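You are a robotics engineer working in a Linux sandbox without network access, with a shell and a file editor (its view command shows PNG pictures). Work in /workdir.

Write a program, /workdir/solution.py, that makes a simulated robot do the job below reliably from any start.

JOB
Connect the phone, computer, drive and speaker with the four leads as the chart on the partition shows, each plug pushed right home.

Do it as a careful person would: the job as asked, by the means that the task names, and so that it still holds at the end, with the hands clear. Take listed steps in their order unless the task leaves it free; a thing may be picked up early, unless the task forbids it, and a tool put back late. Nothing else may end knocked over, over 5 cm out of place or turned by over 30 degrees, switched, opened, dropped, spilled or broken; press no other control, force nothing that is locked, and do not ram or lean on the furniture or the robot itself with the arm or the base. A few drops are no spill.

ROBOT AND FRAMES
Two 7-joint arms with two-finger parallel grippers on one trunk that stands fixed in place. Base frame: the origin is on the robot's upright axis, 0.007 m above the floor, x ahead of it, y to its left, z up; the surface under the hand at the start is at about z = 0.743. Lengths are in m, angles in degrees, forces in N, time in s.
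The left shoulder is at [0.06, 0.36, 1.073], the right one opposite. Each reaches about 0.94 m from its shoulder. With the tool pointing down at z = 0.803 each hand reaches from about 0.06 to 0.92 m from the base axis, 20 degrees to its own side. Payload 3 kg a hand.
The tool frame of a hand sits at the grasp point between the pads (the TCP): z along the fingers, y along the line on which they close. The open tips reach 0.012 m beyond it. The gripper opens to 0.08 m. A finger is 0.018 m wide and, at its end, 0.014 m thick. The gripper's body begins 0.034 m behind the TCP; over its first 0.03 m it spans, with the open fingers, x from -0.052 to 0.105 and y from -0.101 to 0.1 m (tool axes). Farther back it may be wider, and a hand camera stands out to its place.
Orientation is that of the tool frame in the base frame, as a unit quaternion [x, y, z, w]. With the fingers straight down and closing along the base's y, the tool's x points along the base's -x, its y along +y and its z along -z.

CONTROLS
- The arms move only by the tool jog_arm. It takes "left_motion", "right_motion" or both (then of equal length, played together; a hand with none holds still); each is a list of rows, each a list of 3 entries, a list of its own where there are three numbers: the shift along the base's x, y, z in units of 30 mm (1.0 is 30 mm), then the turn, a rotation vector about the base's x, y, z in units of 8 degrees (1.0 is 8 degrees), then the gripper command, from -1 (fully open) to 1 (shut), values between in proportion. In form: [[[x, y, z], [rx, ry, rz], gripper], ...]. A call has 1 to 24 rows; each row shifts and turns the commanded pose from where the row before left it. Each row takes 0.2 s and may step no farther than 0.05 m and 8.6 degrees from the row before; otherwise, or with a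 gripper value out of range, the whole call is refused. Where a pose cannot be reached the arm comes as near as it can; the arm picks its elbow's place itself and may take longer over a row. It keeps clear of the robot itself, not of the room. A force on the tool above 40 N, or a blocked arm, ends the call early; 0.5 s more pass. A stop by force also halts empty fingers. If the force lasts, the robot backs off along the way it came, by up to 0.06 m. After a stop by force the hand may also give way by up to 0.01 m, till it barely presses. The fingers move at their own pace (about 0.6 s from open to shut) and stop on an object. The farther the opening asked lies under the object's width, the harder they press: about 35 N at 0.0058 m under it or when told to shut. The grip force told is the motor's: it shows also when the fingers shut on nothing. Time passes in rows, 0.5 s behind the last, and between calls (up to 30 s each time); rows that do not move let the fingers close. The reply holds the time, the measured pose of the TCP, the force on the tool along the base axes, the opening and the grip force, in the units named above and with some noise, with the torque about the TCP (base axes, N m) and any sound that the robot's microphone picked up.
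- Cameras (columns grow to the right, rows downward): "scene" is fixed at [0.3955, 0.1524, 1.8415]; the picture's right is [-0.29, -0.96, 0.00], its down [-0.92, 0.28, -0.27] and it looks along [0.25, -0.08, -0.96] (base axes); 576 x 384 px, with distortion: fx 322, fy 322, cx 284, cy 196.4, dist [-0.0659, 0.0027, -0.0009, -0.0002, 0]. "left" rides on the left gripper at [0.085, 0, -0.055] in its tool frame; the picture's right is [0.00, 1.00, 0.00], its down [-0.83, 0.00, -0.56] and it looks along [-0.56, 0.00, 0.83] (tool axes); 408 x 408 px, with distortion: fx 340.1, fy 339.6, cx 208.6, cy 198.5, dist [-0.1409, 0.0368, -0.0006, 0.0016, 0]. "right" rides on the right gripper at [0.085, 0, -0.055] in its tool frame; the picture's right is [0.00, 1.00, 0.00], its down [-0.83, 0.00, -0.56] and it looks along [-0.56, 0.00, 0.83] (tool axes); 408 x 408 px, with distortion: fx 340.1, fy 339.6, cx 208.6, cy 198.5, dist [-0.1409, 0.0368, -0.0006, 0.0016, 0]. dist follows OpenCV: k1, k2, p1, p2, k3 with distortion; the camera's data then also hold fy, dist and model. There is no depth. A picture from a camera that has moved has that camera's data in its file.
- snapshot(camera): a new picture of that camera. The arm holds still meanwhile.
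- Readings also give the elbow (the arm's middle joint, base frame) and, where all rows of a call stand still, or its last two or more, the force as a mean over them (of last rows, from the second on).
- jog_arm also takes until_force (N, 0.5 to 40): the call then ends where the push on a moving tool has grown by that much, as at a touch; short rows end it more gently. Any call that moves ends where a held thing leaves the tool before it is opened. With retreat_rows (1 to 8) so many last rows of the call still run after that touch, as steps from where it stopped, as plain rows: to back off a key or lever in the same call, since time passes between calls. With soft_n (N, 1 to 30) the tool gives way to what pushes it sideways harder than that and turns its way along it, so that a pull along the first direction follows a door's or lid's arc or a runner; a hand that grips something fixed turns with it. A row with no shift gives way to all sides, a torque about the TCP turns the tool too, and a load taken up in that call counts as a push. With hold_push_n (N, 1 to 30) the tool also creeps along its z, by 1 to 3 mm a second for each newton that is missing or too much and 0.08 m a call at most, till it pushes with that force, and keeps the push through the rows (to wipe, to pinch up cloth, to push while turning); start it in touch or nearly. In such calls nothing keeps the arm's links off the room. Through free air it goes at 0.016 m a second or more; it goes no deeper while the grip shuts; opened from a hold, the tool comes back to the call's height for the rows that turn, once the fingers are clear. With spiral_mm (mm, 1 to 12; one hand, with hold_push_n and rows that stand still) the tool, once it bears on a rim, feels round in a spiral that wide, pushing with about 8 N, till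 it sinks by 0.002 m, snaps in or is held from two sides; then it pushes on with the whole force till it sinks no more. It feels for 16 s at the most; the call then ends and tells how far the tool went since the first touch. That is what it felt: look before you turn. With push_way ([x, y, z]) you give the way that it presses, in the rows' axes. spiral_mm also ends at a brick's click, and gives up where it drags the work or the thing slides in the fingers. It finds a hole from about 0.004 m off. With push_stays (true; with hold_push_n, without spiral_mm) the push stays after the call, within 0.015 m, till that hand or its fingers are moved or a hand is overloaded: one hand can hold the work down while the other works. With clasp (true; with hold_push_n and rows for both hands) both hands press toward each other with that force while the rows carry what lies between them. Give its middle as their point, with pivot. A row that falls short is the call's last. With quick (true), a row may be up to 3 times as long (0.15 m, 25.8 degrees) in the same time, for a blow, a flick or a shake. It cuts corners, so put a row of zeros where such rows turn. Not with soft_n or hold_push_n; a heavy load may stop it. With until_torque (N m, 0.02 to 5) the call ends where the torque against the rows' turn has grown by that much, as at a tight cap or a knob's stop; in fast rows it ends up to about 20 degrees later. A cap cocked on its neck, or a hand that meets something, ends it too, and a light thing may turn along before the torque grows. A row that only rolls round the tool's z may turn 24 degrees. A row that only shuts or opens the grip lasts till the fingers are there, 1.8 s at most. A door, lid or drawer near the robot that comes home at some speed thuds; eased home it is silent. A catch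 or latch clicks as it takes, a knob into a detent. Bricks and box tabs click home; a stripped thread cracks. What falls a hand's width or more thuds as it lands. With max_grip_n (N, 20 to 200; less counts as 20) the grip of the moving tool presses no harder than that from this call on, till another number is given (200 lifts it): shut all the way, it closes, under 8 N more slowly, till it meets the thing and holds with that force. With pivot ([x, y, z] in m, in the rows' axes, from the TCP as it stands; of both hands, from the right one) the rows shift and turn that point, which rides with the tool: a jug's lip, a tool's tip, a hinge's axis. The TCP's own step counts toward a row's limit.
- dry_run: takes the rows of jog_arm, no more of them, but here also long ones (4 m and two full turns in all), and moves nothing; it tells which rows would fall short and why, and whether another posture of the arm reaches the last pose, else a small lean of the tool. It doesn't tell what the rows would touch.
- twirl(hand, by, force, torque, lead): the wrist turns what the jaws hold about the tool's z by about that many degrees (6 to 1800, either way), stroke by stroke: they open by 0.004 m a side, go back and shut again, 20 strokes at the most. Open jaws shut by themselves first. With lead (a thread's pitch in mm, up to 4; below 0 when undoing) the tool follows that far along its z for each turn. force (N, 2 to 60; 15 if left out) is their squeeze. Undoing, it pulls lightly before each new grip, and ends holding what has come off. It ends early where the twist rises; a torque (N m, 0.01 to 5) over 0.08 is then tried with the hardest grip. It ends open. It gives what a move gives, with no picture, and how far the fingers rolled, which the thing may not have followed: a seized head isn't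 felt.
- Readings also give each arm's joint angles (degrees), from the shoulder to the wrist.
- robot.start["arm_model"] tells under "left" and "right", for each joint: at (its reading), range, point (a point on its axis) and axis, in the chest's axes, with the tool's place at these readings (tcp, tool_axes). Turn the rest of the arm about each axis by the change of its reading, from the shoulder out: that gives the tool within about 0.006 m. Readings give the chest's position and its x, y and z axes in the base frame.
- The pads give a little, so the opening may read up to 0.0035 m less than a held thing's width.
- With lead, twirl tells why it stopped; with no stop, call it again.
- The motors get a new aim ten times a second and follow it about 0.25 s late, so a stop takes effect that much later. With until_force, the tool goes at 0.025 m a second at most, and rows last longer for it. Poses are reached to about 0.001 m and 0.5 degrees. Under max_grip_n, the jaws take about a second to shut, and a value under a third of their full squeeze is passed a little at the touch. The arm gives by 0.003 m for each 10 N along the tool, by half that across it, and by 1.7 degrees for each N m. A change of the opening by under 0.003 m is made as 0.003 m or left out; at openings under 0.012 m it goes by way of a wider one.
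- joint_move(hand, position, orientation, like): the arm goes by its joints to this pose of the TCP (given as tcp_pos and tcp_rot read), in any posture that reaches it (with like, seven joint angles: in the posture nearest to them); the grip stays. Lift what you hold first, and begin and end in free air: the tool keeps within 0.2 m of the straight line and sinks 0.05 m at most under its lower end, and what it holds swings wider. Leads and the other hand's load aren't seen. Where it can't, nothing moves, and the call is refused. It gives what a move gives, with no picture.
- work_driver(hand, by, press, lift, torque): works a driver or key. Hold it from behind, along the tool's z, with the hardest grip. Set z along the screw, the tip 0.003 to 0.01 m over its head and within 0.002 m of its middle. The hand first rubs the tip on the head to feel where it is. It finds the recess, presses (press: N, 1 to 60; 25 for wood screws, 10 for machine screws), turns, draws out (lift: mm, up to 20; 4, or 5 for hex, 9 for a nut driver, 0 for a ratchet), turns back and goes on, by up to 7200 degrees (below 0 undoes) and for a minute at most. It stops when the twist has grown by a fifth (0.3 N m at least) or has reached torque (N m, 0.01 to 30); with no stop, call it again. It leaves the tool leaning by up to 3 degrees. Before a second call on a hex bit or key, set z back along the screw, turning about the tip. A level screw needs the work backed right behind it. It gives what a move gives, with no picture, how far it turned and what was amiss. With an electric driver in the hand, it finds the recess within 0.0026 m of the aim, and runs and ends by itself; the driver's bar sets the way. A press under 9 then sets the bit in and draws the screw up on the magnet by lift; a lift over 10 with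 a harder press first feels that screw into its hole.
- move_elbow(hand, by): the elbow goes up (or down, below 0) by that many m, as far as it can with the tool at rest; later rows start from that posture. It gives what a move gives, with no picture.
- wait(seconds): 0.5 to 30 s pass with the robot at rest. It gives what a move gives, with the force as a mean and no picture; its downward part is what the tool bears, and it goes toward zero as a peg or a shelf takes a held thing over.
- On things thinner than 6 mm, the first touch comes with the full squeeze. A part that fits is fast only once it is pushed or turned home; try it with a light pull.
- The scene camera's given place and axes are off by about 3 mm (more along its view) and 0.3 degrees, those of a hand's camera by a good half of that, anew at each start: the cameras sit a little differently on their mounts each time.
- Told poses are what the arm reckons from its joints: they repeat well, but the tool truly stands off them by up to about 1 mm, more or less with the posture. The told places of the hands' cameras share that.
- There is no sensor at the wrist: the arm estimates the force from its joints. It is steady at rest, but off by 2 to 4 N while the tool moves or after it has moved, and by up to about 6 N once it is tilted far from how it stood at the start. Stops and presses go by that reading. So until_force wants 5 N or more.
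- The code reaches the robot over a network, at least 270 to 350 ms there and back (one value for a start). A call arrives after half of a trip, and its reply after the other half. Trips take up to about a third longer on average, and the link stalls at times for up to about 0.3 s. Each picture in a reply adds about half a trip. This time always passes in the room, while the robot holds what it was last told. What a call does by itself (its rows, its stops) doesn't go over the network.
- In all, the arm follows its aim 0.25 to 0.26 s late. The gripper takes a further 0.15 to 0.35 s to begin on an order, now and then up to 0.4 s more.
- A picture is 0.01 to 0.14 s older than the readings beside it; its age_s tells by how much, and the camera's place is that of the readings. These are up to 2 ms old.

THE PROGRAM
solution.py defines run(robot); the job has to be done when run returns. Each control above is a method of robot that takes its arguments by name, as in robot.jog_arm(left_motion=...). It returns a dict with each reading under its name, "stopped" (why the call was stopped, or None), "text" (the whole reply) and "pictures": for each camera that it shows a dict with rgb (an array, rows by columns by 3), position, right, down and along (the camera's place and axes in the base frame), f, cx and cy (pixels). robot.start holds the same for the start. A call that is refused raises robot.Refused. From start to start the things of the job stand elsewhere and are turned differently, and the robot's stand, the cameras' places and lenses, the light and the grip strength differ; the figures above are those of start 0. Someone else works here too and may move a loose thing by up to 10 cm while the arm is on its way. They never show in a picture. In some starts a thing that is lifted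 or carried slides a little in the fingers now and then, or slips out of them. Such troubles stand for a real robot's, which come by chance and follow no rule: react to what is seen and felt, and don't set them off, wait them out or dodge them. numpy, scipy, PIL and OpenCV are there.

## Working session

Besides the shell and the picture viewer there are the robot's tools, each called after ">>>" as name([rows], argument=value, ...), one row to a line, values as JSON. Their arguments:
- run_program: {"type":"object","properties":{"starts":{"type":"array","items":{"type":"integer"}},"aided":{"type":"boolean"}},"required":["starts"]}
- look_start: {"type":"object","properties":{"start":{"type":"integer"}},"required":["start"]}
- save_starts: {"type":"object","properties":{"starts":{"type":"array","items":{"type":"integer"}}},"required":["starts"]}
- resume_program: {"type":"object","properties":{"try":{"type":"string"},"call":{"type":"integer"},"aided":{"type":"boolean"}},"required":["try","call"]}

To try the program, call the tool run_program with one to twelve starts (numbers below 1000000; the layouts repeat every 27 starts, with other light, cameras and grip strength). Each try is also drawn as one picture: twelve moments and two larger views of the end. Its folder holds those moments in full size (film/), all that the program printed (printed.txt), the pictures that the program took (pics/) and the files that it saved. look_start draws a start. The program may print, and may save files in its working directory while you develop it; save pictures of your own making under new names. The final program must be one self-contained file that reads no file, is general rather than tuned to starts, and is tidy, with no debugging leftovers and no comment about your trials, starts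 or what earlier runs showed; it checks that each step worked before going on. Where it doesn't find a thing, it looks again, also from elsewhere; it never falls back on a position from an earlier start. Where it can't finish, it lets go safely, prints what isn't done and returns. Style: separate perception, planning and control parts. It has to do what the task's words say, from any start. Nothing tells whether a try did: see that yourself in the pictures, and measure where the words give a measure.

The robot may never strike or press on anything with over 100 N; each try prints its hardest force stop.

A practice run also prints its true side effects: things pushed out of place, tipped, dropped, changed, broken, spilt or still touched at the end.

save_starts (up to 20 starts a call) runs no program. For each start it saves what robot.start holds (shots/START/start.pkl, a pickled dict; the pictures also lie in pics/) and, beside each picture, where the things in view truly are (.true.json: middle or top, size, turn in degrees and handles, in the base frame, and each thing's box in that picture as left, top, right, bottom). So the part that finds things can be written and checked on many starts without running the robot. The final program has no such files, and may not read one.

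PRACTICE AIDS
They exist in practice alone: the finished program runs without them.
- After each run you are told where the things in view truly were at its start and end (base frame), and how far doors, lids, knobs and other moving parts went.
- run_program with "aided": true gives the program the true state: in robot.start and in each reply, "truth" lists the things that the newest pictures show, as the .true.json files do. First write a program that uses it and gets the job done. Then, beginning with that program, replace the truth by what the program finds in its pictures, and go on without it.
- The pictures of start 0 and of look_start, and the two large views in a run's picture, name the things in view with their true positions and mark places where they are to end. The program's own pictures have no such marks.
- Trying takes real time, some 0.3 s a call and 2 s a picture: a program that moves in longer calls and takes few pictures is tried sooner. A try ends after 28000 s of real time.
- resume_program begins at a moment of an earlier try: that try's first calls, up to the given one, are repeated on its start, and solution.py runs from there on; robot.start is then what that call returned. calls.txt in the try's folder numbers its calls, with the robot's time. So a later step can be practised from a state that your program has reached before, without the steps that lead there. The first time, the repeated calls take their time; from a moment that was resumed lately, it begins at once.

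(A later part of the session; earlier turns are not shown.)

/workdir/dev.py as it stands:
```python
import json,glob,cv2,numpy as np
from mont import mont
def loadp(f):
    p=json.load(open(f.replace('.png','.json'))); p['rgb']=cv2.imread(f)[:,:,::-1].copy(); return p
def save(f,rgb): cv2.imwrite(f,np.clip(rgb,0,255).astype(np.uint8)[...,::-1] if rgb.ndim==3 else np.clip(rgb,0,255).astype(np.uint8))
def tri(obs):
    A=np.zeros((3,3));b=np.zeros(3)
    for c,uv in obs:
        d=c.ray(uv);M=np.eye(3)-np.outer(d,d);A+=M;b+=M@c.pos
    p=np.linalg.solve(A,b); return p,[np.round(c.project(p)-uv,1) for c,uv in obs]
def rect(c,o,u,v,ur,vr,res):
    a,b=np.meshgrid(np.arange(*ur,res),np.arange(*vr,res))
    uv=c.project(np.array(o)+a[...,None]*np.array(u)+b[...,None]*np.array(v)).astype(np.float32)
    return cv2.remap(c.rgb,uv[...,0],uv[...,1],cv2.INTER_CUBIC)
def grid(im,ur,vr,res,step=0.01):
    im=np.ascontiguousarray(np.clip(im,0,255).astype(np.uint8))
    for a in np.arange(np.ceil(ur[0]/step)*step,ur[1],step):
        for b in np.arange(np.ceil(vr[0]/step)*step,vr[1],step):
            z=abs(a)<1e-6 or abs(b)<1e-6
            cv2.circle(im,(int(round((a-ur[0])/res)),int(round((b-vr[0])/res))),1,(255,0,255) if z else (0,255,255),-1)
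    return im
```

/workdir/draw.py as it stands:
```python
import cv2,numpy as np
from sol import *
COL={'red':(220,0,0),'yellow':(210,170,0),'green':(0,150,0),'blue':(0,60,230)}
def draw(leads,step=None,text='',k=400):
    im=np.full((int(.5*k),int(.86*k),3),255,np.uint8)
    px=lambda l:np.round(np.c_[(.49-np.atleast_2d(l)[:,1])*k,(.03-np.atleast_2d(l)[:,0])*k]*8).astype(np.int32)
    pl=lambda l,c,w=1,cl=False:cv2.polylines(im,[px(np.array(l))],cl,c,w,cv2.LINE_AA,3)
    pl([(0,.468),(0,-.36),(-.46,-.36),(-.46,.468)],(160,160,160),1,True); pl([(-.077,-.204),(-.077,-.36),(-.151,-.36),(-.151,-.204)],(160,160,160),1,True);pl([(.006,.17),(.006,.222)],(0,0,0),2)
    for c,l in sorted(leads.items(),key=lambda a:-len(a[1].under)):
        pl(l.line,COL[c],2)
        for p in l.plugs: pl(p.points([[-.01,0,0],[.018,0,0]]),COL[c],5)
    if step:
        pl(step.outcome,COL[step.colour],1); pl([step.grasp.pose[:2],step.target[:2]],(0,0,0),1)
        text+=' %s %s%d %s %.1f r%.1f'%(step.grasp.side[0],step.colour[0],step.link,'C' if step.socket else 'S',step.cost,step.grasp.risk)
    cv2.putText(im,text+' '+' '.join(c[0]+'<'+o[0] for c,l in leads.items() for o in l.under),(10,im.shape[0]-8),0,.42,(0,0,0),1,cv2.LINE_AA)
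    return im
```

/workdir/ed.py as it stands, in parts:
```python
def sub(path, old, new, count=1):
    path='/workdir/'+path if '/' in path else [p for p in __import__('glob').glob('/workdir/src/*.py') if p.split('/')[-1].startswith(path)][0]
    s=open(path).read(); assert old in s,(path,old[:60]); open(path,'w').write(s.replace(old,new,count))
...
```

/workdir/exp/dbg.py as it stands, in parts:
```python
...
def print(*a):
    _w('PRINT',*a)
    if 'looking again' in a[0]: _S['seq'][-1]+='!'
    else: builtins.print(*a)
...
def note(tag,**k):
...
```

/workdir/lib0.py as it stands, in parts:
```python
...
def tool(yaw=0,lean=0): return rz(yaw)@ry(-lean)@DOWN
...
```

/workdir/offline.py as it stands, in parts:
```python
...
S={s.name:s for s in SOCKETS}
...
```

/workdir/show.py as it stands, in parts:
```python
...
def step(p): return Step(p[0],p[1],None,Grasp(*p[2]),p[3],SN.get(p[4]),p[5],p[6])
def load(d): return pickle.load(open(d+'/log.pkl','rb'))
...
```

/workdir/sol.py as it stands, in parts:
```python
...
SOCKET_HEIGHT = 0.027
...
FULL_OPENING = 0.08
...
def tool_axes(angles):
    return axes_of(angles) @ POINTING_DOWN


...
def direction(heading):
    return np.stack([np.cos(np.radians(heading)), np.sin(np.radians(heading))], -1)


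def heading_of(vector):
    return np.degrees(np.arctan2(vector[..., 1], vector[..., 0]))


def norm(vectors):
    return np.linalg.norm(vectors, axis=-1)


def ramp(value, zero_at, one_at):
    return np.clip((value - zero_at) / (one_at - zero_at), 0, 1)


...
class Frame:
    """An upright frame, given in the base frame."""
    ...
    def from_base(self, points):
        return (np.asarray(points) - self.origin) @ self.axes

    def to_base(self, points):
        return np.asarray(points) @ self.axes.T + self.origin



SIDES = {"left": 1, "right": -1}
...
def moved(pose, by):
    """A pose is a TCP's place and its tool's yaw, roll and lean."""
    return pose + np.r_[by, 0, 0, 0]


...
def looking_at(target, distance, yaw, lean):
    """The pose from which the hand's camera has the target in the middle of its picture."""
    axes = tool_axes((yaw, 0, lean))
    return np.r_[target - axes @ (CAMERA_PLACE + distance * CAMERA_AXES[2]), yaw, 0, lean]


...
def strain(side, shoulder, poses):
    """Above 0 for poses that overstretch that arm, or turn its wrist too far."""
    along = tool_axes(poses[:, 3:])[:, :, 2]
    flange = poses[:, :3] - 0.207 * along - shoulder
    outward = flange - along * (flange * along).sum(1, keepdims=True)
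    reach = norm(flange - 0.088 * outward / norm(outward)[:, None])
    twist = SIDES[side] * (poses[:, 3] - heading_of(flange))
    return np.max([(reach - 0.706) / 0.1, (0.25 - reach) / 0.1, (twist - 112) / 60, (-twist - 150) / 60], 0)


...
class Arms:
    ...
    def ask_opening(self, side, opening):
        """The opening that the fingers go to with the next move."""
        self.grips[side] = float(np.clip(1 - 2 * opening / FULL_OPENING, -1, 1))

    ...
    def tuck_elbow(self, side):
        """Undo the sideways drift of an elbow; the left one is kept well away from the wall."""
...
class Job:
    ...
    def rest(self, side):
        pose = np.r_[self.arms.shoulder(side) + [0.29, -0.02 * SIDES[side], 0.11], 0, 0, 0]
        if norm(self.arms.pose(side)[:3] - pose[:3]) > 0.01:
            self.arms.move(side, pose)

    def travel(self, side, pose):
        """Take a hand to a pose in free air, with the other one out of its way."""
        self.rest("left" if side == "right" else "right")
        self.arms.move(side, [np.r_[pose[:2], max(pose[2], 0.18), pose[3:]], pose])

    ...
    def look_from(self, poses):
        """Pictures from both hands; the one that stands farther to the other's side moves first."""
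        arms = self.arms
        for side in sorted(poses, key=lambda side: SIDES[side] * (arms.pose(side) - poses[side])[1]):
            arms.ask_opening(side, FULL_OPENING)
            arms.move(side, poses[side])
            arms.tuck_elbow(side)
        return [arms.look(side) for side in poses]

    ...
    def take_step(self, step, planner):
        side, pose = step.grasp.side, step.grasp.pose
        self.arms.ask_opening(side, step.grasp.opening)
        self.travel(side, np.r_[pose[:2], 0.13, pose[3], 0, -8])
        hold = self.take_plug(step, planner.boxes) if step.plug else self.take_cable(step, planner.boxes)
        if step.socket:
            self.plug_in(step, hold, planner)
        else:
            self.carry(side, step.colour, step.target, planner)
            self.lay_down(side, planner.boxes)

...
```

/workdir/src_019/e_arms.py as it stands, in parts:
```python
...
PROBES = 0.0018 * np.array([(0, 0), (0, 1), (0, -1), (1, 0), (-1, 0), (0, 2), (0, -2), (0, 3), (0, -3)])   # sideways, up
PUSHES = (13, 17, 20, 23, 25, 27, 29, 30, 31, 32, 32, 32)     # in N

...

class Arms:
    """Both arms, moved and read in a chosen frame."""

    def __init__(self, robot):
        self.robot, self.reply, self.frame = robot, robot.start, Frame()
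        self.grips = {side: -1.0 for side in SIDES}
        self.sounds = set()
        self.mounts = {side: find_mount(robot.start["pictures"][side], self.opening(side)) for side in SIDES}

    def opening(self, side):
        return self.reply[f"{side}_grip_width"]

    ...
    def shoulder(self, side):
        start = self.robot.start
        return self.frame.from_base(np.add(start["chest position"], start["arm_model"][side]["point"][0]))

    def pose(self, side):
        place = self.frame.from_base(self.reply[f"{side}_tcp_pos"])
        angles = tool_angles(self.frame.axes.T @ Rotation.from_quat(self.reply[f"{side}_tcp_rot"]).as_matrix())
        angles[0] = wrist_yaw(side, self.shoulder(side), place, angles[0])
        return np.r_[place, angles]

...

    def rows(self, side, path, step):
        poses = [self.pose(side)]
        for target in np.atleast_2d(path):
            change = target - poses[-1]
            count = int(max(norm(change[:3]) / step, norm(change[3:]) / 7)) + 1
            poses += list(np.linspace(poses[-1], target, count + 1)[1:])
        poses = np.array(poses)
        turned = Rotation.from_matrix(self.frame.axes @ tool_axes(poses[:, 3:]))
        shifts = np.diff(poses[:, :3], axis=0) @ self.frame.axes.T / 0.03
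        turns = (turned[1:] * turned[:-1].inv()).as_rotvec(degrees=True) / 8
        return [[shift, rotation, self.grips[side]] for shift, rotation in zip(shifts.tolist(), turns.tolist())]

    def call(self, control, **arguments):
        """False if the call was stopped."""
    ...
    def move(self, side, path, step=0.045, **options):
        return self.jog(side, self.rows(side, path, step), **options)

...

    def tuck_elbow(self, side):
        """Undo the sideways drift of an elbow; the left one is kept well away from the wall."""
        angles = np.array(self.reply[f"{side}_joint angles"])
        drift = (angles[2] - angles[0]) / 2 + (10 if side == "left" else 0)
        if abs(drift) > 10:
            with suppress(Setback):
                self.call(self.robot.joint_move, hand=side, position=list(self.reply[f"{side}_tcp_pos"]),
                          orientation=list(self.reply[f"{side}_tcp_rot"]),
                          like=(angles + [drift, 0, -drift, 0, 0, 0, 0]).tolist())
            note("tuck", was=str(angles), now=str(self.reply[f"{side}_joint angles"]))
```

```bash
cd /workdir && cat src/c_leads.py; cat armsim.py; cat t_elbow.py; cat build.sh; cat exp/dbg.py
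```

```text
# ---- the plugs and leads -------------------------------------------------------------

def find_cartridges(views):
    """Boxes round the ink cartridges and their holder, found by the magenta one; none if it isn't seen."""
    for view in views:
        hue, chroma, saturation = view.colours
        labels, count = ndimage.label(ndimage.binary_closing(
            (np.abs(wrap(hue + 45)) < 25) & (saturation > 0.35) & (chroma > 0.08), np.ones((7, 7))))
        sizes = np.bincount(labels.ravel())[1:]
        if count and sizes.max() > 100:
            points = view.at_height(np.argwhere(labels == 1 + sizes.argmax())[:, ::-1], 0.042)
            x, y, _ = np.percentile(points, (2, 98), axis=0).mean(0)
            return np.array([[x - 0.024, x + 0.038, y - 0.048, y + 0.086, 0.065],
                             [x - 0.030, x + 0.044, y - 0.059, y + 0.095, 0.020]])
    return np.zeros((0, 5))


def plug_solids(kind):
    """Corners of a plug's nose, body, boot and the start of its cable, and of the space where that goes on."""
    ring, square = direction(np.arange(0, 360, 30)), np.array(list(product((-1, 1), repeat=2)))

    def solid(*sections):
        return np.concatenate([np.c_[np.full(len(section), x), section] for x, section in sections])

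    if kind.round:
        body = solid((BODY / 2, ring * kind.width / 2), (-BODY / 2, ring * kind.width / 2))
    else:
        half = np.array([BODY, kind.width, kind.height]) / 2 - 0.0007 * (1 - np.eye(3))
        body = (np.array(list(product((-1, 1), repeat=3)))[:, None] * half).reshape(-1, 3)
    nose = (ring if kind.round else square) * kind.hole
    end, cable = -BODY / 2 - BOOT, ring * kind.cable / 2
    return (solid((BODY / 2, nose), (BODY / 2 + kind.nose, nose)), body,
            solid((-BODY / 2, ring * kind.boot), (end, 1.2 * cable)), solid((end, cable), (end - 0.005, cable)),
            solid((end - 0.010, ring * 0.005), (end - 0.030, ring * 0.020)))


def outline_distance(view, plug, solids, pixels):
    """How many pixels these lie outside the plug's outline."""
    distance = np.inf
    for solid in solids:
        corners = view.project(plug.points(solid))
        hull = corners[cv2.convexHull(corners.astype(np.float32), returnPoints=False)[:, 0]]
        outward = (np.roll(hull, -1, 0) - hull)[:, ::-1] * [1, -1]
        outward /= norm(outward)[:, None] + 1e-9
        distance = np.minimum(distance, (pixels @ outward.T - (hull * outward).sum(1)).max(1))
    return distance


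def fit_plug(views, plug, spread, behind=()):
    """The plug moved so that its outline fits the views, and the overlap reached (0 to 1).

    spread tells how far it may be off along and about its own axes, in the order of a pose.
    """
    nose, *solids, tail = plug_solids(plug.kind)
    spread = np.asarray(spread, float)
    free = np.flatnonzero(spread)

    def posed(x):
        change = np.zeros(6)
        change[free] = x[1:] * spread[free]
        angles = angles_of(axes_of(plug.pose[3:]) @ axes_of(change[3:]))
        return replace(plug, pose=np.r_[plug.points(change[:3]), angles])

    def cover(x):
        moved_plug = posed(x)
        distance = np.concatenate([outline_distance(v, moved_plug, solids, p) for v, p in zip(views, pixels)])
        return 0.5 - 0.5 * np.tanh((distance - 0.3 - 0.3 * x[0]) / blur)

    shown = [view.shown(plug.colour, behind) for view in views]
    x = np.zeros(len(free) + 1)
    for blur in (2.5, 1.3):
        pixels, seen, area = [], [], 0
        for view, mask in zip(views, shown):
            inside = view.covered_by([posed(x).points(solid) for solid in solids])
            margin = 3 + 0.004 * view.picture["f"] / norm(plug.pose[:3] - view.place)
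            near = cv2.distanceTransform((~inside).astype(np.uint8), cv2.DIST_L2, 3) < margin
            nose_first = (view.place - plug.pose[:3])[:2] @ direction(plug.pose[3]) > BODY / 2
            near &= mask & ~view.covered_by([posed(x).points(solid) for solid in (tail, nose)[:1 + nose_first]])
            pixels.append(np.argwhere(near)[:, ::-1].astype(float))
            seen.append(view.shares[plug.colour][near])
            area += cv2.contourArea(cv2.convexHull(view.project(posed(x).points(solids[0])).astype(np.float32)))
        seen = np.concatenate(seen)
        if seen.sum() <= 0.3 * area:
            return plug, 0.0
        x = least_squares(lambda x: np.r_[cover(x) - seen, x], x, method="lm", xtol=1e-3, ftol=1e-4).x
    model = cover(x)
    return posed(x), float(np.minimum(model, seen).sum() / max(np.maximum(model, seen).sum(), 0.9 * area))


def find_plugs(view, colour, kind, around=None, behind=()):
    """(overlap, plug) for all that looks like a plug of that colour on the desk, or around a given place."""
    if around is None:
        xs, ys, z = np.arange(DESK[0], 0.005, 0.002), np.arange(DESK[2], DESK[3], 0.002), kind.height / 2
    else:
        xs, ys, z = around[0] + np.arange(-0.03, 0.03, 0.002), around[1] + np.arange(-0.03, 0.03, 0.002), around[2]
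    grid = plane_grid((0, 0, z), (1, 0, 0), (0, 1, 0), xs, ys)
    share = view.shares[colour] * view.shown(colour, behind)
    thickness = ndimage.gaussian_filter(view.sample(share, grid), 2.5)
    peaks = np.argwhere((thickness == ndimage.maximum_filter(thickness, 11)) & (thickness > 0.4))
    side = kind.width / 2 + 0.007
    marks = np.array([(x, y * kind.width, 1) for x in np.linspace(-0.011, 0.011, 5) for y in (-0.35, 0, 0.35)]
                     + [(x, 0, 1.5) for x in (-0.018, -0.022, -0.026)] + [(x, 0, -1.5) for x in (0.019, 0.023, 0.027)]
                     + [(x, y, -0.7) for x in np.linspace(-0.011, 0.011, 5) for y in (-side, side)])
    poses = np.array([(x, y, 0, yaw, 0, 0) for x in np.arange(-4, 5) * 0.002 for y in np.arange(-4, 5) * 0.002
                      for yaw in range(-180, 180, 10)])
    offsets = poses[:, None, :3] + (marks * [1, 1, 0]) @ axes_of(poses[:, 3:]).transpose(0, 2, 1)
    found = []
    for row, column in sorted(peaks, key=lambda peak: -thickness[tuple(peak)])[:4]:
        best = np.argmax(view.sample(share, grid[row, column] + offsets) @ marks[:, 2])
        plug = Plug(colour, kind, moved(poses[best], grid[row, column]))
        plug, overlap = fit_plug([view], plug, (0.006, 0.006, 0, 25, 0, 0), behind)
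        if overlap > 0.6:
            found.append((overlap, plug))
    return found


def cable_costs(views, plugs, behind):
    """A grid over the desk and, for each of its points, how little it looks like the cable of those plugs."""
    colour = plugs[0].colour
    grid = plane_grid((0, 0, 0.002), (0, 1, 0), (1, 0, 0), np.arange(*DESK[2:], CELL), np.arange(*DESK[:2], CELL))
    for plug in plugs:
        sag = np.clip(norm(grid[..., :2] - plug.pose[:2]) / 0.16, 0, 1)
        grid[..., 2] = np.maximum(grid[..., 2], plug.pose[2] * (0.5 + 0.5 * np.cos(np.pi * sag)))
    own, bare = np.zeros((2, *grid.shape[:2]))
    for view in views:
        hidden = view.fingers | view.covered_by([*behind, *(plug.points(plug_hull(plug.kind)) for plug in plugs)])
        own = np.maximum(own, view.sample(view.strength(colour) * ~hidden, grid))
        bare = np.maximum(bare, view.sample((view.colours[1] < 0.08) & ~hidden, grid))
    return grid, 1 / (4 - 3 * bare + 50 * ramp(own, 0.02, 0.15 if colour == "green" else 0.30) ** 2)


def trace_lead(views, plugs, behind):
    """The smooth line of a lead's length between two plugs, or from one, and what share of it is seen."""
    grid, costs = cable_costs(views, plugs, behind)
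    step, bends = 2 * CELL, np.array([-30, -15, -6, 0, 6, 15, 30])
    tails = [plug.points([-0.028, 0, 0])[:2] for plug in plugs]
    count = round((LEAD_LENGTH - 0.028 * len(plugs)) / step)

    def cells(places):
        return tuple(np.clip(np.round((places - grid[0, 0, :2]) / CELL), 0, np.array(costs.shape) - 1).astype(int).T)

    places, headings, totals = tails[0][None], np.array([plugs[0].pose[3] + 180]), np.zeros(1)
    trail, endings = [], []
    for done in range(1, count + 9):
        parents = np.repeat(np.arange(len(places)), len(bends))
        headings = (headings[:, None] + bends).ravel()
        places = places[parents] + step * direction(headings)
        totals = (totals[:, None] + (bends / 70) ** 2).ravel() + costs[cells(places)]
        too_far = np.maximum(norm(places - tails[-1]) / step - (count + 8 - done), 0) * (len(plugs) - 1)
        order = np.argsort(totals + too_far)
        states = np.c_[places // step, headings % 360 // 30] @ [1e5, 1e2, 1]
        kept = order[np.sort(np.unique(states[order], return_index=True)[1])[:2000]]
        places, headings, totals = places[kept], headings[kept], totals[kept]
        trail.append((places, parents[kept]))
        final = totals + 0.05 * abs(done - count)
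        for plug in plugs[1:]:
            final = final + norm(places - tails[1]) / step + (wrap(headings - plug.pose[3]) / 60) ** 2
        if done > 0.75 * count:
            endings.append((final.min(), done, final.argmin()))
    _, done, index = min(endings)
    path = []
    for places, parents in trail[done - 1::-1]:
        path.insert(0, places[index])
        index = parents[index]
    path = np.array(path)
    retraced = np.tril(norm(path[:, None] - path) < 0.003, -6).any(1)
    line = resample(np.vstack([plugs[0].pose[:3], np.c_[path, grid[cells(path)][:, 2]],
                               *(plug.pose[:3] for plug in plugs[1:])]), 160)
    line[4:-4] = ndimage.gaussian_filter1d(line, 2, axis=0, mode="nearest")[4:-4]
    return resample(line, LINE_POINTS), float(np.mean(ramp(costs[cells(path)], 0.4, 0.15) * ~retraced))


def seated_plug(views, colour, socket):
    """The plug that sits in that socket, right home or part of the way, or None."""
    home = Plug.seated(colour, socket)
    best, best_overlap = None, 0.55
    for view, out in product(views, (0, socket.kind.nose / 2)):
        plug, overlap = fit_plug([view], replace(home, pose=moved(home.pose, (-out, 0, 0))), (0.004, 0.003, 0, 8, 0, 0))
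        x, y, _, yaw = (plug.pose - home.pose)[:4]
        if overlap > best_overlap and -socket.kind.nose < x < 0.006 and abs(y) < 0.004 and abs(yaw) < 12:
            best, best_overlap = replace(home, pose=moved(home.pose, (min(x, 0), 0, 0))), overlap
    return best


def find_lead(views, colour, kind, seated, behind, guess):
    """The lead of that colour, of which the seated plugs are known, or None if it isn't made out.

    With guess, one plug may be hidden: it is taken to lie where the cable goes out of sight.
    """
    loose = []
    found = [sighting for view in views for sighting in find_plugs(view, colour, kind, behind=behind)]
    for overlap, plug in sorted(found, key=lambda sighting: -sighting[0]):
        if all(norm(plug.pose[:2] - other.pose[:2]) > 0.025 for other in seated + [p for _, p in loose]):
            loose.append((overlap, plug))
    best, best_score = None, 0.3
    for choice in combinations(loose[:4], 2 - len(seated)):
        plugs = seated + [plug for _, plug in choice]
        line, seen = trace_lead(views, plugs, behind)
        misfit = abs(length_of(line) / LEAD_LENGTH - 1)
        score = min(overlap for overlap, _ in choice) + seen - 1 - 1.5 * misfit if choice else 1
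        if score > best_score:
            best, best_score = Lead(plugs, line), score
    if guess and not best and (seated or loose):
        plug = seated[0] if seated else loose[0][1]
        line, seen = trace_lead(views, [plug], behind)
        if seen > 0.65:
            end = np.r_[line[-1, :2], kind.height / 2, heading_of(line[-1] - line[-9]), 0, 0]
            best = Lead([plug, Plug(colour, kind, end)], line)
    return best


def mark_layers(views, leads):
    """Note in each lead which others lie on it: at a crossing, the lower one's colour fades."""
    strengths = {colour: np.max([view.sample(view.strength(colour), lead.line[None])[0] for view in views], 0)
                 for colour, lead in leads.items()}
    kept = {colour: ndimage.minimum_filter1d(own, 5) / (np.median(own) + 1e-6) for colour, own in strengths.items()}
    for first, second in combinations(leads, 2):
        for i, j in np.argwhere(crossings(leads[first].line, leads[second].line)):
            lower, upper = (first, second) if kept[first][i] < kept[second][j] else (second, first)
            leads[lower].under.add(upper)


def plug_hull(kind):
    """Corners of a solid a little larger than a plug's body and nose."""
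    return np.array(list(product((-BODY / 2, BODY / 2 + 0.001), (-kind.width / 2, kind.width / 2), (-0.006, kind.height / 2)))
                    + list(product((BODY / 2 + kind.nose + 0.001,), (-kind.hole[0], kind.hole[0]), (-0.005, kind.hole[1]))))


def locate_plug(views, plug, behind):
    """The exact pose of a plug that was found in one of the views: on the desk, unless it is clearly raised."""
    flat, overlap = fit_plug(views, plug, (0.004, 0.004, 0, 10, 0, 0), behind)
    best, best_overlap = flat if overlap > 0.7 else plug, max(overlap + 0.05, 0.75)
    ray = views[0].place - plug.pose[:3]
    for rise in (0.005, 0.015, 0.025) if overlap < 0.85 else ():
        guess = replace(plug, pose=moved(plug.pose, ray * rise / ray[2]))
        raised, overlap = fit_plug(views, guess, (0.004, 0.004, 0.004, 10, 0, 0), behind)
        if overlap > best_overlap and raised.pose[2] > plug.pose[2] + 0.003:
            best, best_overlap = raised, overlap
    return best


def locate_cable(view, colour, place, yaw):
    """The sideways shift from a place to the nearest cable of that colour that runs about along the yaw."""
    along, across = axes_of((yaw, 0, 0)).T[:2]
    offsets = np.arange(-0.02, 0.02, 0.0005)
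    grid = plane_grid(np.r_[place[:2], 0.003], across, along, offsets, np.linspace(-0.005, 0.005, 7))
    peaks, _ = find_peaks(ndimage.gaussian_filter1d(view.sample(view.shares[colour], grid).mean(0), 3), height=0.35)
    return across * min(offsets[peaks], key=abs) if len(peaks) else None
import pickle,numpy as np
from sol import *
np.set_printoptions(suppress=True,precision=3,linewidth=200)
S=pickle.load(open('shots/0/start.pkl','rb')); M=S['arm_model']['left']
P,Ax,at=np.array(M['point']),np.array(M['axis']),np.array(M['at']); R0=np.array(M['tool_axes']).T; T0=np.array(M['tcp']); RG=np.array(M['range'])
def fk(q):
    R=np.eye(3);t=np.zeros(3);ps=[];ax=[]
    for i in range(7):
        p=R@P[i]+t;a=R@Ax[i];ps.append(p);ax.append(a); r=Rotation.from_rotvec(a*np.radians(q[i]-at[i])).as_matrix(); R=r@R; t=r@(t-p)+p
    return R@T0+t-P[0],R@R0,np.array(ps)-P[0],np.array(ax)
def ik(q,pose,sh,W=np.ones(7)):
    q=np.array(q,float)
    for _ in range(3):
        t,R,ps,ax=fk(q); J=np.r_[np.cross(ax,t-ps).T,ax.T]; e=np.r_[pose[:3]-sh-t,Rotation.from_matrix(tool_axes(pose[3:])@R.T).as_rotvec()]
        q+=np.degrees(W*(J.T@np.linalg.solve((J*W)@J.T+1e-5*np.eye(6),e)))
    return q
def go(q,a,b,sh,n=12,**k):
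    top=-1
    for p in np.linspace(a,b,n): q=ik(q,p,sh,**k); top=max(top,fk(q)[2][3][1]+sh[1])
    return q,top
if __name__=='__main__':
    print(RG.tolist()); sh=np.array([-.678,.364,.313]); q=[14.0, 18.5, 15.6, 141.0, 14.4, 20.7, -95.8]; L=np.linspace([-.268,.112,.055,-111.6,0,10],[-.057,.276,.055,0,0,10],7)
    for a,b in zip(L,L[1:]): q,e=go(q,a,b,sh); print(q.round(1),fk(q)[2][3]+sh)
    q,e=go(q,L[-1],looking_at(np.array([-.01,.279,.027]),.22,0,-12),sh); print(q.round(1),e)
    q,e=go(q,looking_at(np.array([-.01,.279,.027]),.22,0,-12),np.r_[sh+[.29,-.02,.11],0,0,0],sh); print('rest',q.round(1),e)
    sh=np.array([-.736,.402,.317]); print(go([4,46,6,102,-1,20,-37],[-.057,.299,.015,-44,4,12],[-.217,.294,.042,-102,1,12],sh))
    sh=np.array([-.678,.364,.313]); sv=looking_at((-.11,.28,0),.47,0,-15); print(sv,go([9.9, -3.2, -1.3, 111.5, 1.9, 86.3, 8.7],sv,[-.269,.111,.13,-112,0,-8],sh),'real [23.2, 7.3, 9.4, 139.6, -15.3, 35.8, -66.3]')
import os
os.environ['OMP_NUM_THREADS']=os.environ['OPENBLAS_NUM_THREADS']='1'
from armsim import *
from multiprocessing import Pool
SH=[l[2]['left'] for l in (lambda d:d.values() if isinstance(d,dict) else d)(pickle.load(open('layouts.pkl','rb')))]
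sv=looking_at((-.11,.28,0),.47,0,-15)
def one(a):
    bias,seed=a; r=np.random.default_rng(seed); sh=SH[r.integers(len(SH))]
    q=np.array([bias+4,-4,4-bias,112,2,86,8.]); q,_=go(q,sv,sv,sh,3); d=(q[2]-q[0])/2+bias; q[0]+=d; q[2]-=d; q,_=go(q,sv,sv,sh,2)
    while 1:
        g=np.r_[r.uniform(-.38,-.04),r.uniform(0,.42),.013,r.uniform(-170,110),0,r.choice([-12,0,10])]; t=g+np.r_[r.choice([.04,.08,.14,.21,.29])*direction(r.uniform(0,360)),.02,r.choice([0,35,-35,75,-75]),0,0]
        if seed%3==0: g[5]=10; t=np.array([-.02,r.choice([.354,.276,.206]),.035,0,0,10])
        if -.4<t[0]<-.01 and t[1]<.42 and strain('left',sh,np.array([g,t])).max()<0: break
    h=np.r_[g[:2],.18,g[3],0,-8]; E=[]
    for a,b in ((sv,h),(h,g),(g,t),(t,moved(t,(0,0,.12))),(moved(t,(0,0,.12)),sv)): q,e=go(q,a,b,sh,6); E.append(e)
    return np.r_[bias,seed%3==0,sh[1],g[[0,1,3]],t[[0,1,3]],E]
if __name__=='__main__':
    print(np.min(SH,0),np.max(SH,0))
    R=np.array(Pool(2).map(one,[(b,s) for b in (10,20,30) for s in range(1200)],20)); np.save('tmp/elbow.npy',R)
    for b in (10,20,30):
        X=R[R[:,0]==b]; print(b,(X[:,9:]>.42).mean(0),(X[:,9:]>.44).mean(0))
#!/bin/bash
cd /workdir; cat src/*.py | grep -v '^ *note(' > sol.py
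if [ "$1" = final ]; then cp sol.py solution.py; else cat src/*.py exp/dbg.py > solution.py; fi


import pickle,time,builtins
np.set_printoptions(suppress=True,precision=1,linewidth=250)
_S={'log':[],'f':None,'seq':[]}
def mm(p): return np.asarray(p)*([1000]*3+[1]*3)[:len(p)]
def _w(*a):
    if _S['f'] is None: _S['f']=open('log.txt','w')
    builtins.print(*a,file=_S['f'],flush=True)
def print(*a):
    _w('PRINT',*a)
    if 'looking again' in a[0]: _S['seq'][-1]+='!'
    else: builtins.print(*a)
def _plug(p): return p and (p.colour,p.pose,p.socket and p.socket.name)
def _leads(L): return {c:([_plug(p) for p in l.plugs],l.line,set(l.under)) for c,l in L.items()}
def _truth(p):
    F=_S['job'].arms.frame; T=[t for t in _S.get('truth') or [] if t['name']==p.colour+' plug']
    if not T: return ''
    t=min(T,key=lambda t:norm(F.from_base(t['centre'])-p.pose[:3]))
    e=(p.points([{'red':-.0005,'green':.002}.get(p.colour,.0015),0,0])-F.from_base(t['centre']))@axes_of((p.pose[3],0,0))
    return f"ERR {e*1000} {wrap(p.pose[3]-t['yaw']-90+F.yaw):.1f} tilt {t['tilt']}"
def note(tag,**k):
    if tag=='job':
        _S['job']=k['job']; A=k['job'].arms
        def look(side):
            r=A.robot.snapshot(camera=side); _S['truth']=r.get('truth'); _S['n']=_S.get('n',0)+1
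            v=A.view(side,r['pictures'][side]); v.n=_S['n']; v.truth=r.get('truth'); return v
        A.look=look; call=A.call; _S['elbow']=0
        def call2(*a,**k):
            r=call(*a,**k); _S['elbow']=max(_S['elbow'],A.frame.from_base(A.reply['left_elbow'])[1] if A.frame.yaw else 0); return r
        A.call=call2; return
    J=_S['job']; A=J.arms; rec={'tag':tag,'frame':(A.frame.origin,A.frame.yaw),'step':len(J.history),'t':A.reply['time_s']}; s=k.get('side')
    if 'views' in k: rec['views']=[({a:b for a,b in v.picture.items() if a!='rgb'},v.n,v.mount,v.opening,v.truth) for v in k['views']]
    if 'plug' in k: rec['plug']=_plug(k['plug'])
    if s: rec['hand']=A.pose(s)
    rec.update({a:b for a,b in k.items() if isinstance(b,(int,float,str,np.ndarray))})
    pics=[v.n for v in k.get('views',[])]
    if tag=='press': _S['seq'].append('P')
    if tag=='survey':
        rec['leads']=_leads(k['leads'])
        if len(k['leads'])<4: _w('  survey',pics,'only',list(k['leads']))
        _S['pics']=pics
    elif tag=='plan':
        P,st=k['planner'],k['step']; rec['leads']=_leads(P.leads); rec['ink']=J.cartridges; rec['shoulders']=P.shoulders
        if st:
            rec['plan']=(st.colour,st.link,(st.grasp.side,st.grasp.pose,st.grasp.opening,st.grasp.risk),st.target,st.socket and st.socket.name,st.cost,st.outcome)
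            _w(f"#{len(J.history)} t={A.reply['time_s']:.0f} {_S['pics']} {st.grasp.side} {st.colour}{st.link} -> {st.socket.name if st.socket else mm(st.target).round()} grasp {mm(st.grasp.pose).round()} risk {st.grasp.risk:.2f} cost {st.cost:.2f}")
            _S['seq'].append(st.colour[0].upper() if st.socket else st.colour[0]+('' if st.plug else '~'))
    elif tag=='located': _w('  located',pics,mm(k['plug'].pose),_truth(k['plug']))
    elif tag=='hold': _w('  hold',pics,mm(k['hold'])[[0,2,5]],'seen',mm(k['seen'])[[0,1,2,4,5]],'%.2f'%k['overlap'],'w',A.opening(s),_truth(k['plug']))
    elif tag in('push','eased'): _w('  '+tag,'%.1f'%(k.get('short',0)*1e3),A.force(s),*A.sounds,A.reply['stopped'] or '')
    elif tag=='down': _w('  down',mm(A.pose(s)-k['pose'])[:3],bool(A.reply['stopped']),'J',np.round(A.reply[s+'_joint angles']),'elbow %.2f'%A.frame.from_base(A.reply[s+'_elbow'])[1])
    elif tag=='setback': _w('  at',mm(A.pose(s)),A.force(s),A.opening(s),A.reply['stopped'],A.reply[s+'_joint angles'])
    else: _w('  '+tag,pics or '',{a:(np.round(np.asarray(b)*1000,1).tolist() if not isinstance(b,str) else b) for a,b in k.items() if a not in('side','views','plug')},*([A.force(s),A.sounds or '',bool(A.reply['stopped'])] if s else []))
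    _S['log'].append(rec)
_run=run
def run(robot):
    t=time.time()
    try: _run(robot)
    finally:
        pickle.dump(_S['log'],open('log.pkl','wb')); builtins.print(' '.join(_S['seq']),'real %.0f cpu %.0f elbow %.2f'%(time.time()-t,time.process_time(),_S['elbow']))
```

```bash
cd /workdir && cat ed.py && python3 - <<'E'
from ed import *
sub('d2','''    return np.max([(reach - 0.706) / 0.1, (0.25 - reach) / 0.1, (twist - 112) / 60, (-twist - 150) / 60], 0)
''','''    inward_twist = 150 - 60 * ramp(poses[:, 1], 0.2, 0.4)      # it swings the elbow out, toward the wall
    return np.max([(reach - 0.706) / 0.1, (0.25 - reach) / 0.1, (np.abs(flange[:, 1]) - 0.56) / 0.1,
                   (twist - 112) / 60, (-twist - inward_twist) / 60], 0)
''')
sub('d2','Above 0 for poses that overstretch that arm, or turn its wrist too far.','Above 0 for poses that overstretch that arm, take it too near the other or turn its wrist too far.')
sub('e','''class Arms:
''','''class Linkage:
    """A model of an arm's joints, in the base frame."""

    def __init__(self, model, chest):
        self.readings, self.ranges = np.array(model["at"]), np.array(model["range"])
        self.points = np.vstack([model["point"], model["tcp"]]) + chest
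        self.axes = np.vstack([model["axis"], model["tool_axes"]])

    def bent(self, angles):
        """At those angles: the places of the joints and the TCP, the tool's axes and how each joint moves the tool."""
        points, axes = self.points.copy(), self.axes.copy()
        for joint, angle in enumerate(np.radians(angles - self.readings)):
            rotation = cv2.Rodrigues(-angle * axes[joint])[0]
            points[joint:] = points[joint] + (points[joint:] - points[joint]) @ rotation
            axes[joint:] = axes[joint:] @ rotation
        return points, axes[7:].T, np.c_[np.cross(axes[:7], points[7] - points[:7]), axes[:7]].T

    def reaching(self, angles, place, axes):
        """The angles nearest to these that bring the tool to a pose close by."""
        for _ in range(2):
            points, now, slopes = self.bent(angles)
            miss = np.r_[place - points[7], Rotation.from_matrix(axes @ now.T).as_rotvec()]
            angles = angles + np.degrees(slopes.T @ np.linalg.solve(slopes @ slopes.T + 1e-4 * np.eye(6), miss))
        return angles

    def postures(self, angles):
        """Other angles that leave the tool where it is, with the elbow swung to either side."""
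        points, axes, slopes = self.bent(angles)
        for way in np.outer((1, -1), np.linalg.svd(slopes)[2][-1]):
            swung = angles
            for _ in range(6):
                free = np.linalg.svd(self.bent(swung)[2])[2][-1]
                way = free * np.sign(free @ way)
                swung = self.reaching(swung + 12 * way, points[7], axes)
                yield swung

    def awkwardness(self, angles, frame, poses):
        """How near the elbow gets to the wall and the joints to their stops, and how far it sags aside, along a path."""
        worst = np.zeros(3)
        for place, axes in zip(frame.to_base(poses[:, :3]), frame.axes @ tool_axes(poses[:, 3:])):
            angles = self.reaching(angles, place, axes)
            shoulder, elbow, wrist = frame.from_base(self.bent(angles)[0][[1, 3, 5]])
            worst = np.maximum(worst, [(elbow[1] - ELBOW_LIMIT) / 0.015,
                                       np.max((angles[:, None] - self.ranges) * [-1, 1]) / 10 + 1,
                                       ((elbow - shoulder)[:2] @ direction(heading_of(wrist - shoulder) + 90) / 0.1) ** 2])
        return worst.sum()


class Arms:
''')
sub('e','''PUSHES =''','''ELBOW_LIMIT = 0.39      # in y; much beyond it the arm touches the wall
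PUSHES =''')
sub('e','''self.opening(side)) for side in SIDES}
''','''self.opening(side)) for side in SIDES}
        self.linkages = {side: Linkage(robot.start["arm_model"][side], robot.start["chest position"]) for side in SIDES}
''')
sub('e','''        start = self.robot.start
        return self.frame.from_base(np.add(start["chest position"], start["arm_model"][side]["point"][0]))
''','''        return self.frame.from_base(self.linkages[side].points[0])
''')
sub('e','''    def rows(self, side, path, step):
        poses = [self.pose(side)]''','''    def poses_along(self, side, path, step):
        poses = [self.pose(side)]''')
sub('e','''        poses = np.array(poses)
        turned =''','''        return np.array(poses)

    def rows(self, side, path, step):
        poses = self.poses_along(side, path, step)
        turned =''')
s=open('src/e_arms.py').read()
s=s[:s.index('    def tuck_elbow')]+'''    def place_elbow(self, side, path):
        """With the hand in free air, swing the elbow to where it does best along a path that is to come."""
        linkage = self.linkages[side]
        for _ in range(3):
            angles, poses = np.array(self.reply[f"{side}_joint angles"]), self.poses_along(side, path, 0.045)[::2]
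            bound = linkage.awkwardness(angles, self.frame, poses) - 0.8
            postures = list(linkage.postures(angles)) if bound > 0 else []
            scores = [linkage.awkwardness(posture, self.frame, poses) for posture in postures]
            if min(scores, default=0) >= bound:
                return
            with suppress(Setback):
                self.call(self.robot.joint_move, hand=side, position=list(self.reply[f"{side}_tcp_pos"]),
                          orientation=list(self.reply[f"{side}_tcp_rot"]), like=postures[np.argmin(scores)].tolist())
            note("tuck", was=str(angles), ask=str(postures[np.argmin(scores)]), now=str(self.reply[f"{side}_joint angles"]), gain=f"{side} {bound + 0.8:.1f} {min(scores):.1f}")

    def fly(self, side, path):
        """Move through free air."""
        self.place_elbow(side, path)
        return self.move(side, path)
'''
open('src/e_arms.py','w').write(s)
E
python3 -c "
import pickle;S=pickle.load(open('/workdir/shots/0/start.pkl','rb'));print(S['arm_model']['left'])"; cat offline.py
```

```text
def sub(path, old, new, count=1):
    path='/workdir/'+path if '/' in path else [p for p in __import__('glob').glob('/workdir/src/*.py') if p.split('/')[-1].startswith(path)][0]
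    s=open(path).read(); assert old in s,(path,old[:60]); open(path,'w').write(s.replace(old,new,count))
def between(path, a, b, new):
    path=[p for p in __import__('glob').glob('/workdir/src/*.py') if p.split('/')[-1].startswith(path)][0]
    s=open(path).read(); i=s.index(a); j=s.index(b,i) if b else len(s); open(path,'w').write(s[:i]+new+s[j:])
{'at': [3.95, -36.8, 2.73, 151.23, 1.74, 65.58, 5.39], 'range': [[-164.0, 164.0], [-99.0, 99.0], [-164.0, 164.0], [6.0, 174.0], [-164.0, 164.0], [-33.0, 179.0], [-209.0, 119.0]], 'point': [[0.06, 0.36, 0.0], [0.06, 0.36, 0.0], [-0.1288, 0.373, 0.253], [-0.0633, 0.3646, 0.3024], [0.3185, 0.3259, 0.2185], [0.3185, 0.3259, 0.2185], [0.406, 0.3177, 0.1114]], 'axis': [[0.0, 0.0, -1.0], [0.0688, 0.9976, 0.0], [0.5976, -0.0412, -0.8007], [0.1068, 0.9939, 0.0286], [-0.9063, 0.0855, 0.414], [0.0944, 0.9955, 0.0009], [0.0005, -0.001, 1.0]], 'slides': [False, False, False, False, False, False, False], 'tcp': [0.406, 0.3178, 0.0114], 'tool_axes': [[-1.0, 0.0005, 0.0005], [0.0005, 1.0, 0.001], [-0.0005, 0.001, -1.0]]}
import pickle,sys,time,os
os.environ['OMP_NUM_THREADS']=os.environ['OPENBLAS_NUM_THREADS']='1'
from draw import *
from dev import save,mont
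from multiprocessing import Pool
S={s.name:s for s in SOCKETS}
W={'red':[S['computer USB'],S['drive USB']],'yellow':[S['network B'],S['phone LAN']],'green':[S['computer OUT'],S['speaker IN']],'blue':[S['phone PC'],S['computer LAN']]}
def sim(s):
    L,ink,sh=pickle.load(open('layouts.pkl','rb'))[s];H=[];ims=[];t=time.time();o=[]
    for n in range(24):
        P=Planner(L,W,ink,sh,H); st=P.next_step(); ims.append(draw(L,st,f'{s}.{n}'))
        if not st: break
        H.append((st,True)); c=st.colour; line=st.outcome.copy(); plugs=[]
        o.append((c[0].upper() if st.socket else c[0]+('' if st.plug else '~'))+('!' if st.grasp.risk>.9 else ''))
        for p,l in zip(L[c].plugs,(line,line[::-1])):
            plugs.append(p if p.socket else Plug.seated(c,st.socket) if p is st.plug and st.socket else replace(p,pose=np.r_[l[0,:2],p.pose[2],heading_of(l[0]-l[4]),0,0]))
        line[:,2]=np.maximum(.002,np.max([p.pose[2]*(.5+.5*np.cos(np.pi*np.clip(norm(line[:,:2]-p.pose[:2])/.16,0,1))) for p in plugs],0))
        L[c]=Lead(plugs,line,L[c].under)
        for k in L:
            if k==c: continue
            n_=crossings(line,L[k].line).sum()
            if not n_: L[c].under.discard(k);L[k].under.discard(c)
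            elif n_>(k in L[c].under): L[k].under.add(c)
    return s,ims,o,time.time()-t
if __name__=='__main__':
    R=Pool(2).map(sim,eval(sys.argv[1]),1)
    for s,ims,o,t in R: print(s,len(o),' '.join(o),'%.0fs'%t); save(f'tmp/off{s}.png',mont(ims,5))
    print(np.mean([len(r[2]) for r in R]))
```

```bash
cd /workdir && python3 - <<'E'
from ed import *
sub('f','''        pose = np.r_[self.arms.shoulder(side) + [0.29, -0.02 * SIDES[side], 0.11], 0, 0, 0]
        if norm(self.arms.pose(side)[:3] - pose[:3]) > 0.01:
            self.arms.move(side, pose)
''','''        pose = np.r_[self.arms.shoulder(side) + RESTS[side], 0, 0, 0]
        if norm(self.arms.pose(side)[:3] - pose[:3]) > 0.01:
            self.arms.fly(side, pose)
''')
sub('f','self.arms.move(side, [np.r_[pose[:2], max(pose[2], 0.18), pose[3:]], pose])','self.arms.fly(side, [np.r_[pose[:2], max(pose[2], 0.18), pose[3:]], pose])')
sub('f','''        for side in sorted(poses, key=lambda side: SIDES[side] * (arms.pose(side) - poses[side])[1]):
            arms.ask_opening(side, FULL_OPENING)
            arms.move(side, poses[side])
            arms.tuck_elbow(side)
''','''        order = sorted(poses, key=lambda side: SIDES[side] * (arms.pose(side) - poses[side])[1])
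        for side in order:
            arms.ask_opening(side, FULL_OPENING)
            arms.fly(side, poses[side])
        if norm((arms.pose(order[0]) - poses[order[0]])[:3]) > 0.02:
            arms.fly(order[0], poses[order[0]])
''')
sub('f','''        self.travel(side, np.r_[pose[:2], 0.13, pose[3], 0, -8])
''','''        self.travel(side, np.r_[pose[:2], 0.13, pose[3], 0, -8])
        self.arms.place_elbow(side, [pose, step.target, moved(step.target, (0.04 * bool(step.socket), 0, 0.13))])
''')
sub('e','''ELBOW_LIMIT =''','''RESTS = {"left": (0.42, -0.02, 0.18), "right": (0.29, -0.17, 0.11)}      # from the shoulders
ELBOW_LIMIT =''')
E
./build.sh
cat > t_guard.py <<'E'
import os
os.environ['OMP_NUM_THREADS']=os.environ['OPENBLAS_NUM_THREADS']='1'
import pickle,glob,time,sys
from sol import *
np.set_printoptions(suppress=True,precision=3,linewidth=200)
S=pickle.load(open('shots/0/start.pkl','rb'))
class Fake(Arms):
    def __init__(s,F):
        s.frame=F; s.linkages={k:Linkage(S['arm_model'][k],S['chest position']) for k in SIDES}; s.reply={}; s.grips={}; s.n={'left':0,'right':0}; s.top=0; s.robot=s; s.rng=np.random.default_rng(0); s.lim=0
        for k in SIDES: s.set(k,np.array(S[k+'_joint angles']))
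    def set(s,k,q):
        p,a,_=s.linkages[k].bent(q); s.reply.update({k+'_joint angles':q,k+'_tcp_pos':p[7],k+'_tcp_rot':Rotation.from_matrix(a).as_quat()}); s.top=max(s.top,s.frame.from_base(p[3])[1])
        s.lim=max(s.lim,np.max((q[:,None]-s.linkages[k].ranges)*[-1,1]))
    joint_move=None
    def call(s,c,hand,position,orientation,like):
        L=s.linkages[hand]; q=np.array(like); q=q+np.linalg.svd(L.bent(q)[2])[2][-1]*s.rng.uniform(-9,9); s.n[hand]+=1
        s.set(hand,L.reaching(q,np.array(position),Rotation.from_quat(orientation).as_matrix()))
    def move(s,k,path,step=.045):
        for p in s.poses_along(k,path,step): s.set(k,s.linkages[k].reaching(s.reply[k+'_joint angles'],s.frame.to_base(p[:3]),s.frame.axes@tool_axes(p[3:])))
    def look(s,k): pass
for d in sorted(glob.glob('runs/01[39]_start*')):
    L=[r for r in pickle.load(open(d+'/log.pkl','rb')) if r['tag']=='plan' and 'plan' in r]
    J=Job.__new__(Job); A=J.arms=Fake(Frame(*L[0]['frame'])); t=time.time(); out=[]; first=A.top
    def chk(tag):
        if A.top>.418 or A.lim>0: out.append('%s %.3f %.0f'%(tag,A.top,A.lim))
        A.top=0;A.lim=0
    J.look_from({side: looking_at((0, y, SOCKET_HEIGHT), 0.24, 0, 8) for side, y in zip(SIDES, (0.29, -0.04))}); chk('row')
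    for r in L:
        c,link,(side,pose,op,risk),tg,so,*_=r['plan']
        J.look_from({k: looking_at((-.11, .1 + 0.18 * sign, 0), .47, 0, -15) for k, sign in SIDES.items()}); chk(f"{r['step']}sv")
        if strain(side,A.shoulder(side),np.array([pose,tg])).max()>0.02 and not so: continue
        J.travel(side,np.r_[pose[:2],.13,pose[3],0,-8]); chk(f"{r['step']}tr")
        P=[pose,tg,moved(tg,(.04*bool(so),0,.13))]; A.place_elbow(side,P); A.move(side,P); chk(f"{r['step']}mv")
    print(d[-3:],'%.3f'%first,len(L),A.n,'%.1fs'%(time.time()-t),out)
E
python3 t_guard.py
```

```text
108 0.387 14 {'left': 3, 'right': 0} 0.9s []
109 0.346 16 {'left': 3, 'right': 6} 1.3s []
111 0.351 15 {'left': 2, 'right': 3} 1.2s []
112 0.328 15 {'left': 1, 'right': 1} 1.1s ['3tr 0.332 36']
113 0.395 13 {'left': 3, 'right': 1} 0.8s []
114 0.355 19 {'left': 3, 'right': 5} 1.2s ['12mv 0.000 11']
115 0.380 20 {'left': 5, 'right': 6} 1.6s []
116 0.383 17 {'left': 4, 'right': 3} 1.1s ['5mv 0.000 0']
117 0.367 20 {'left': 1, 'right': 5} 1.1s []
120 0.400 15 {'left': 7, 'right': 7} 1.3s ['13mv 0.430 0']
145 0.381 25 {'left': 7, 'right': 4} 1.5s []
146 0.403 13 {'left': 4, 'right': 1} 0.9s []
148 0.383 26 {'left': 13, 'right': 1} 1.9s []
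149 0.368 29 {'left': 4, 'right': 5} 2.2s []
150 0.330 14 {'left': 2, 'right': 1} 1.0s []
151 0.396 11 {'left': 4, 'right': 2} 0.8s []
152 0.404 11 {'left': 4, 'right': 3} 1.0s []
153 0.370 14 {'left': 4, 'right': 7} 1.2s []
154 0.380 40 {'left': 9, 'right': 5} 2.5s []
155 0.383 17 {'left': 2, 'right': 2} 1.0s []
```

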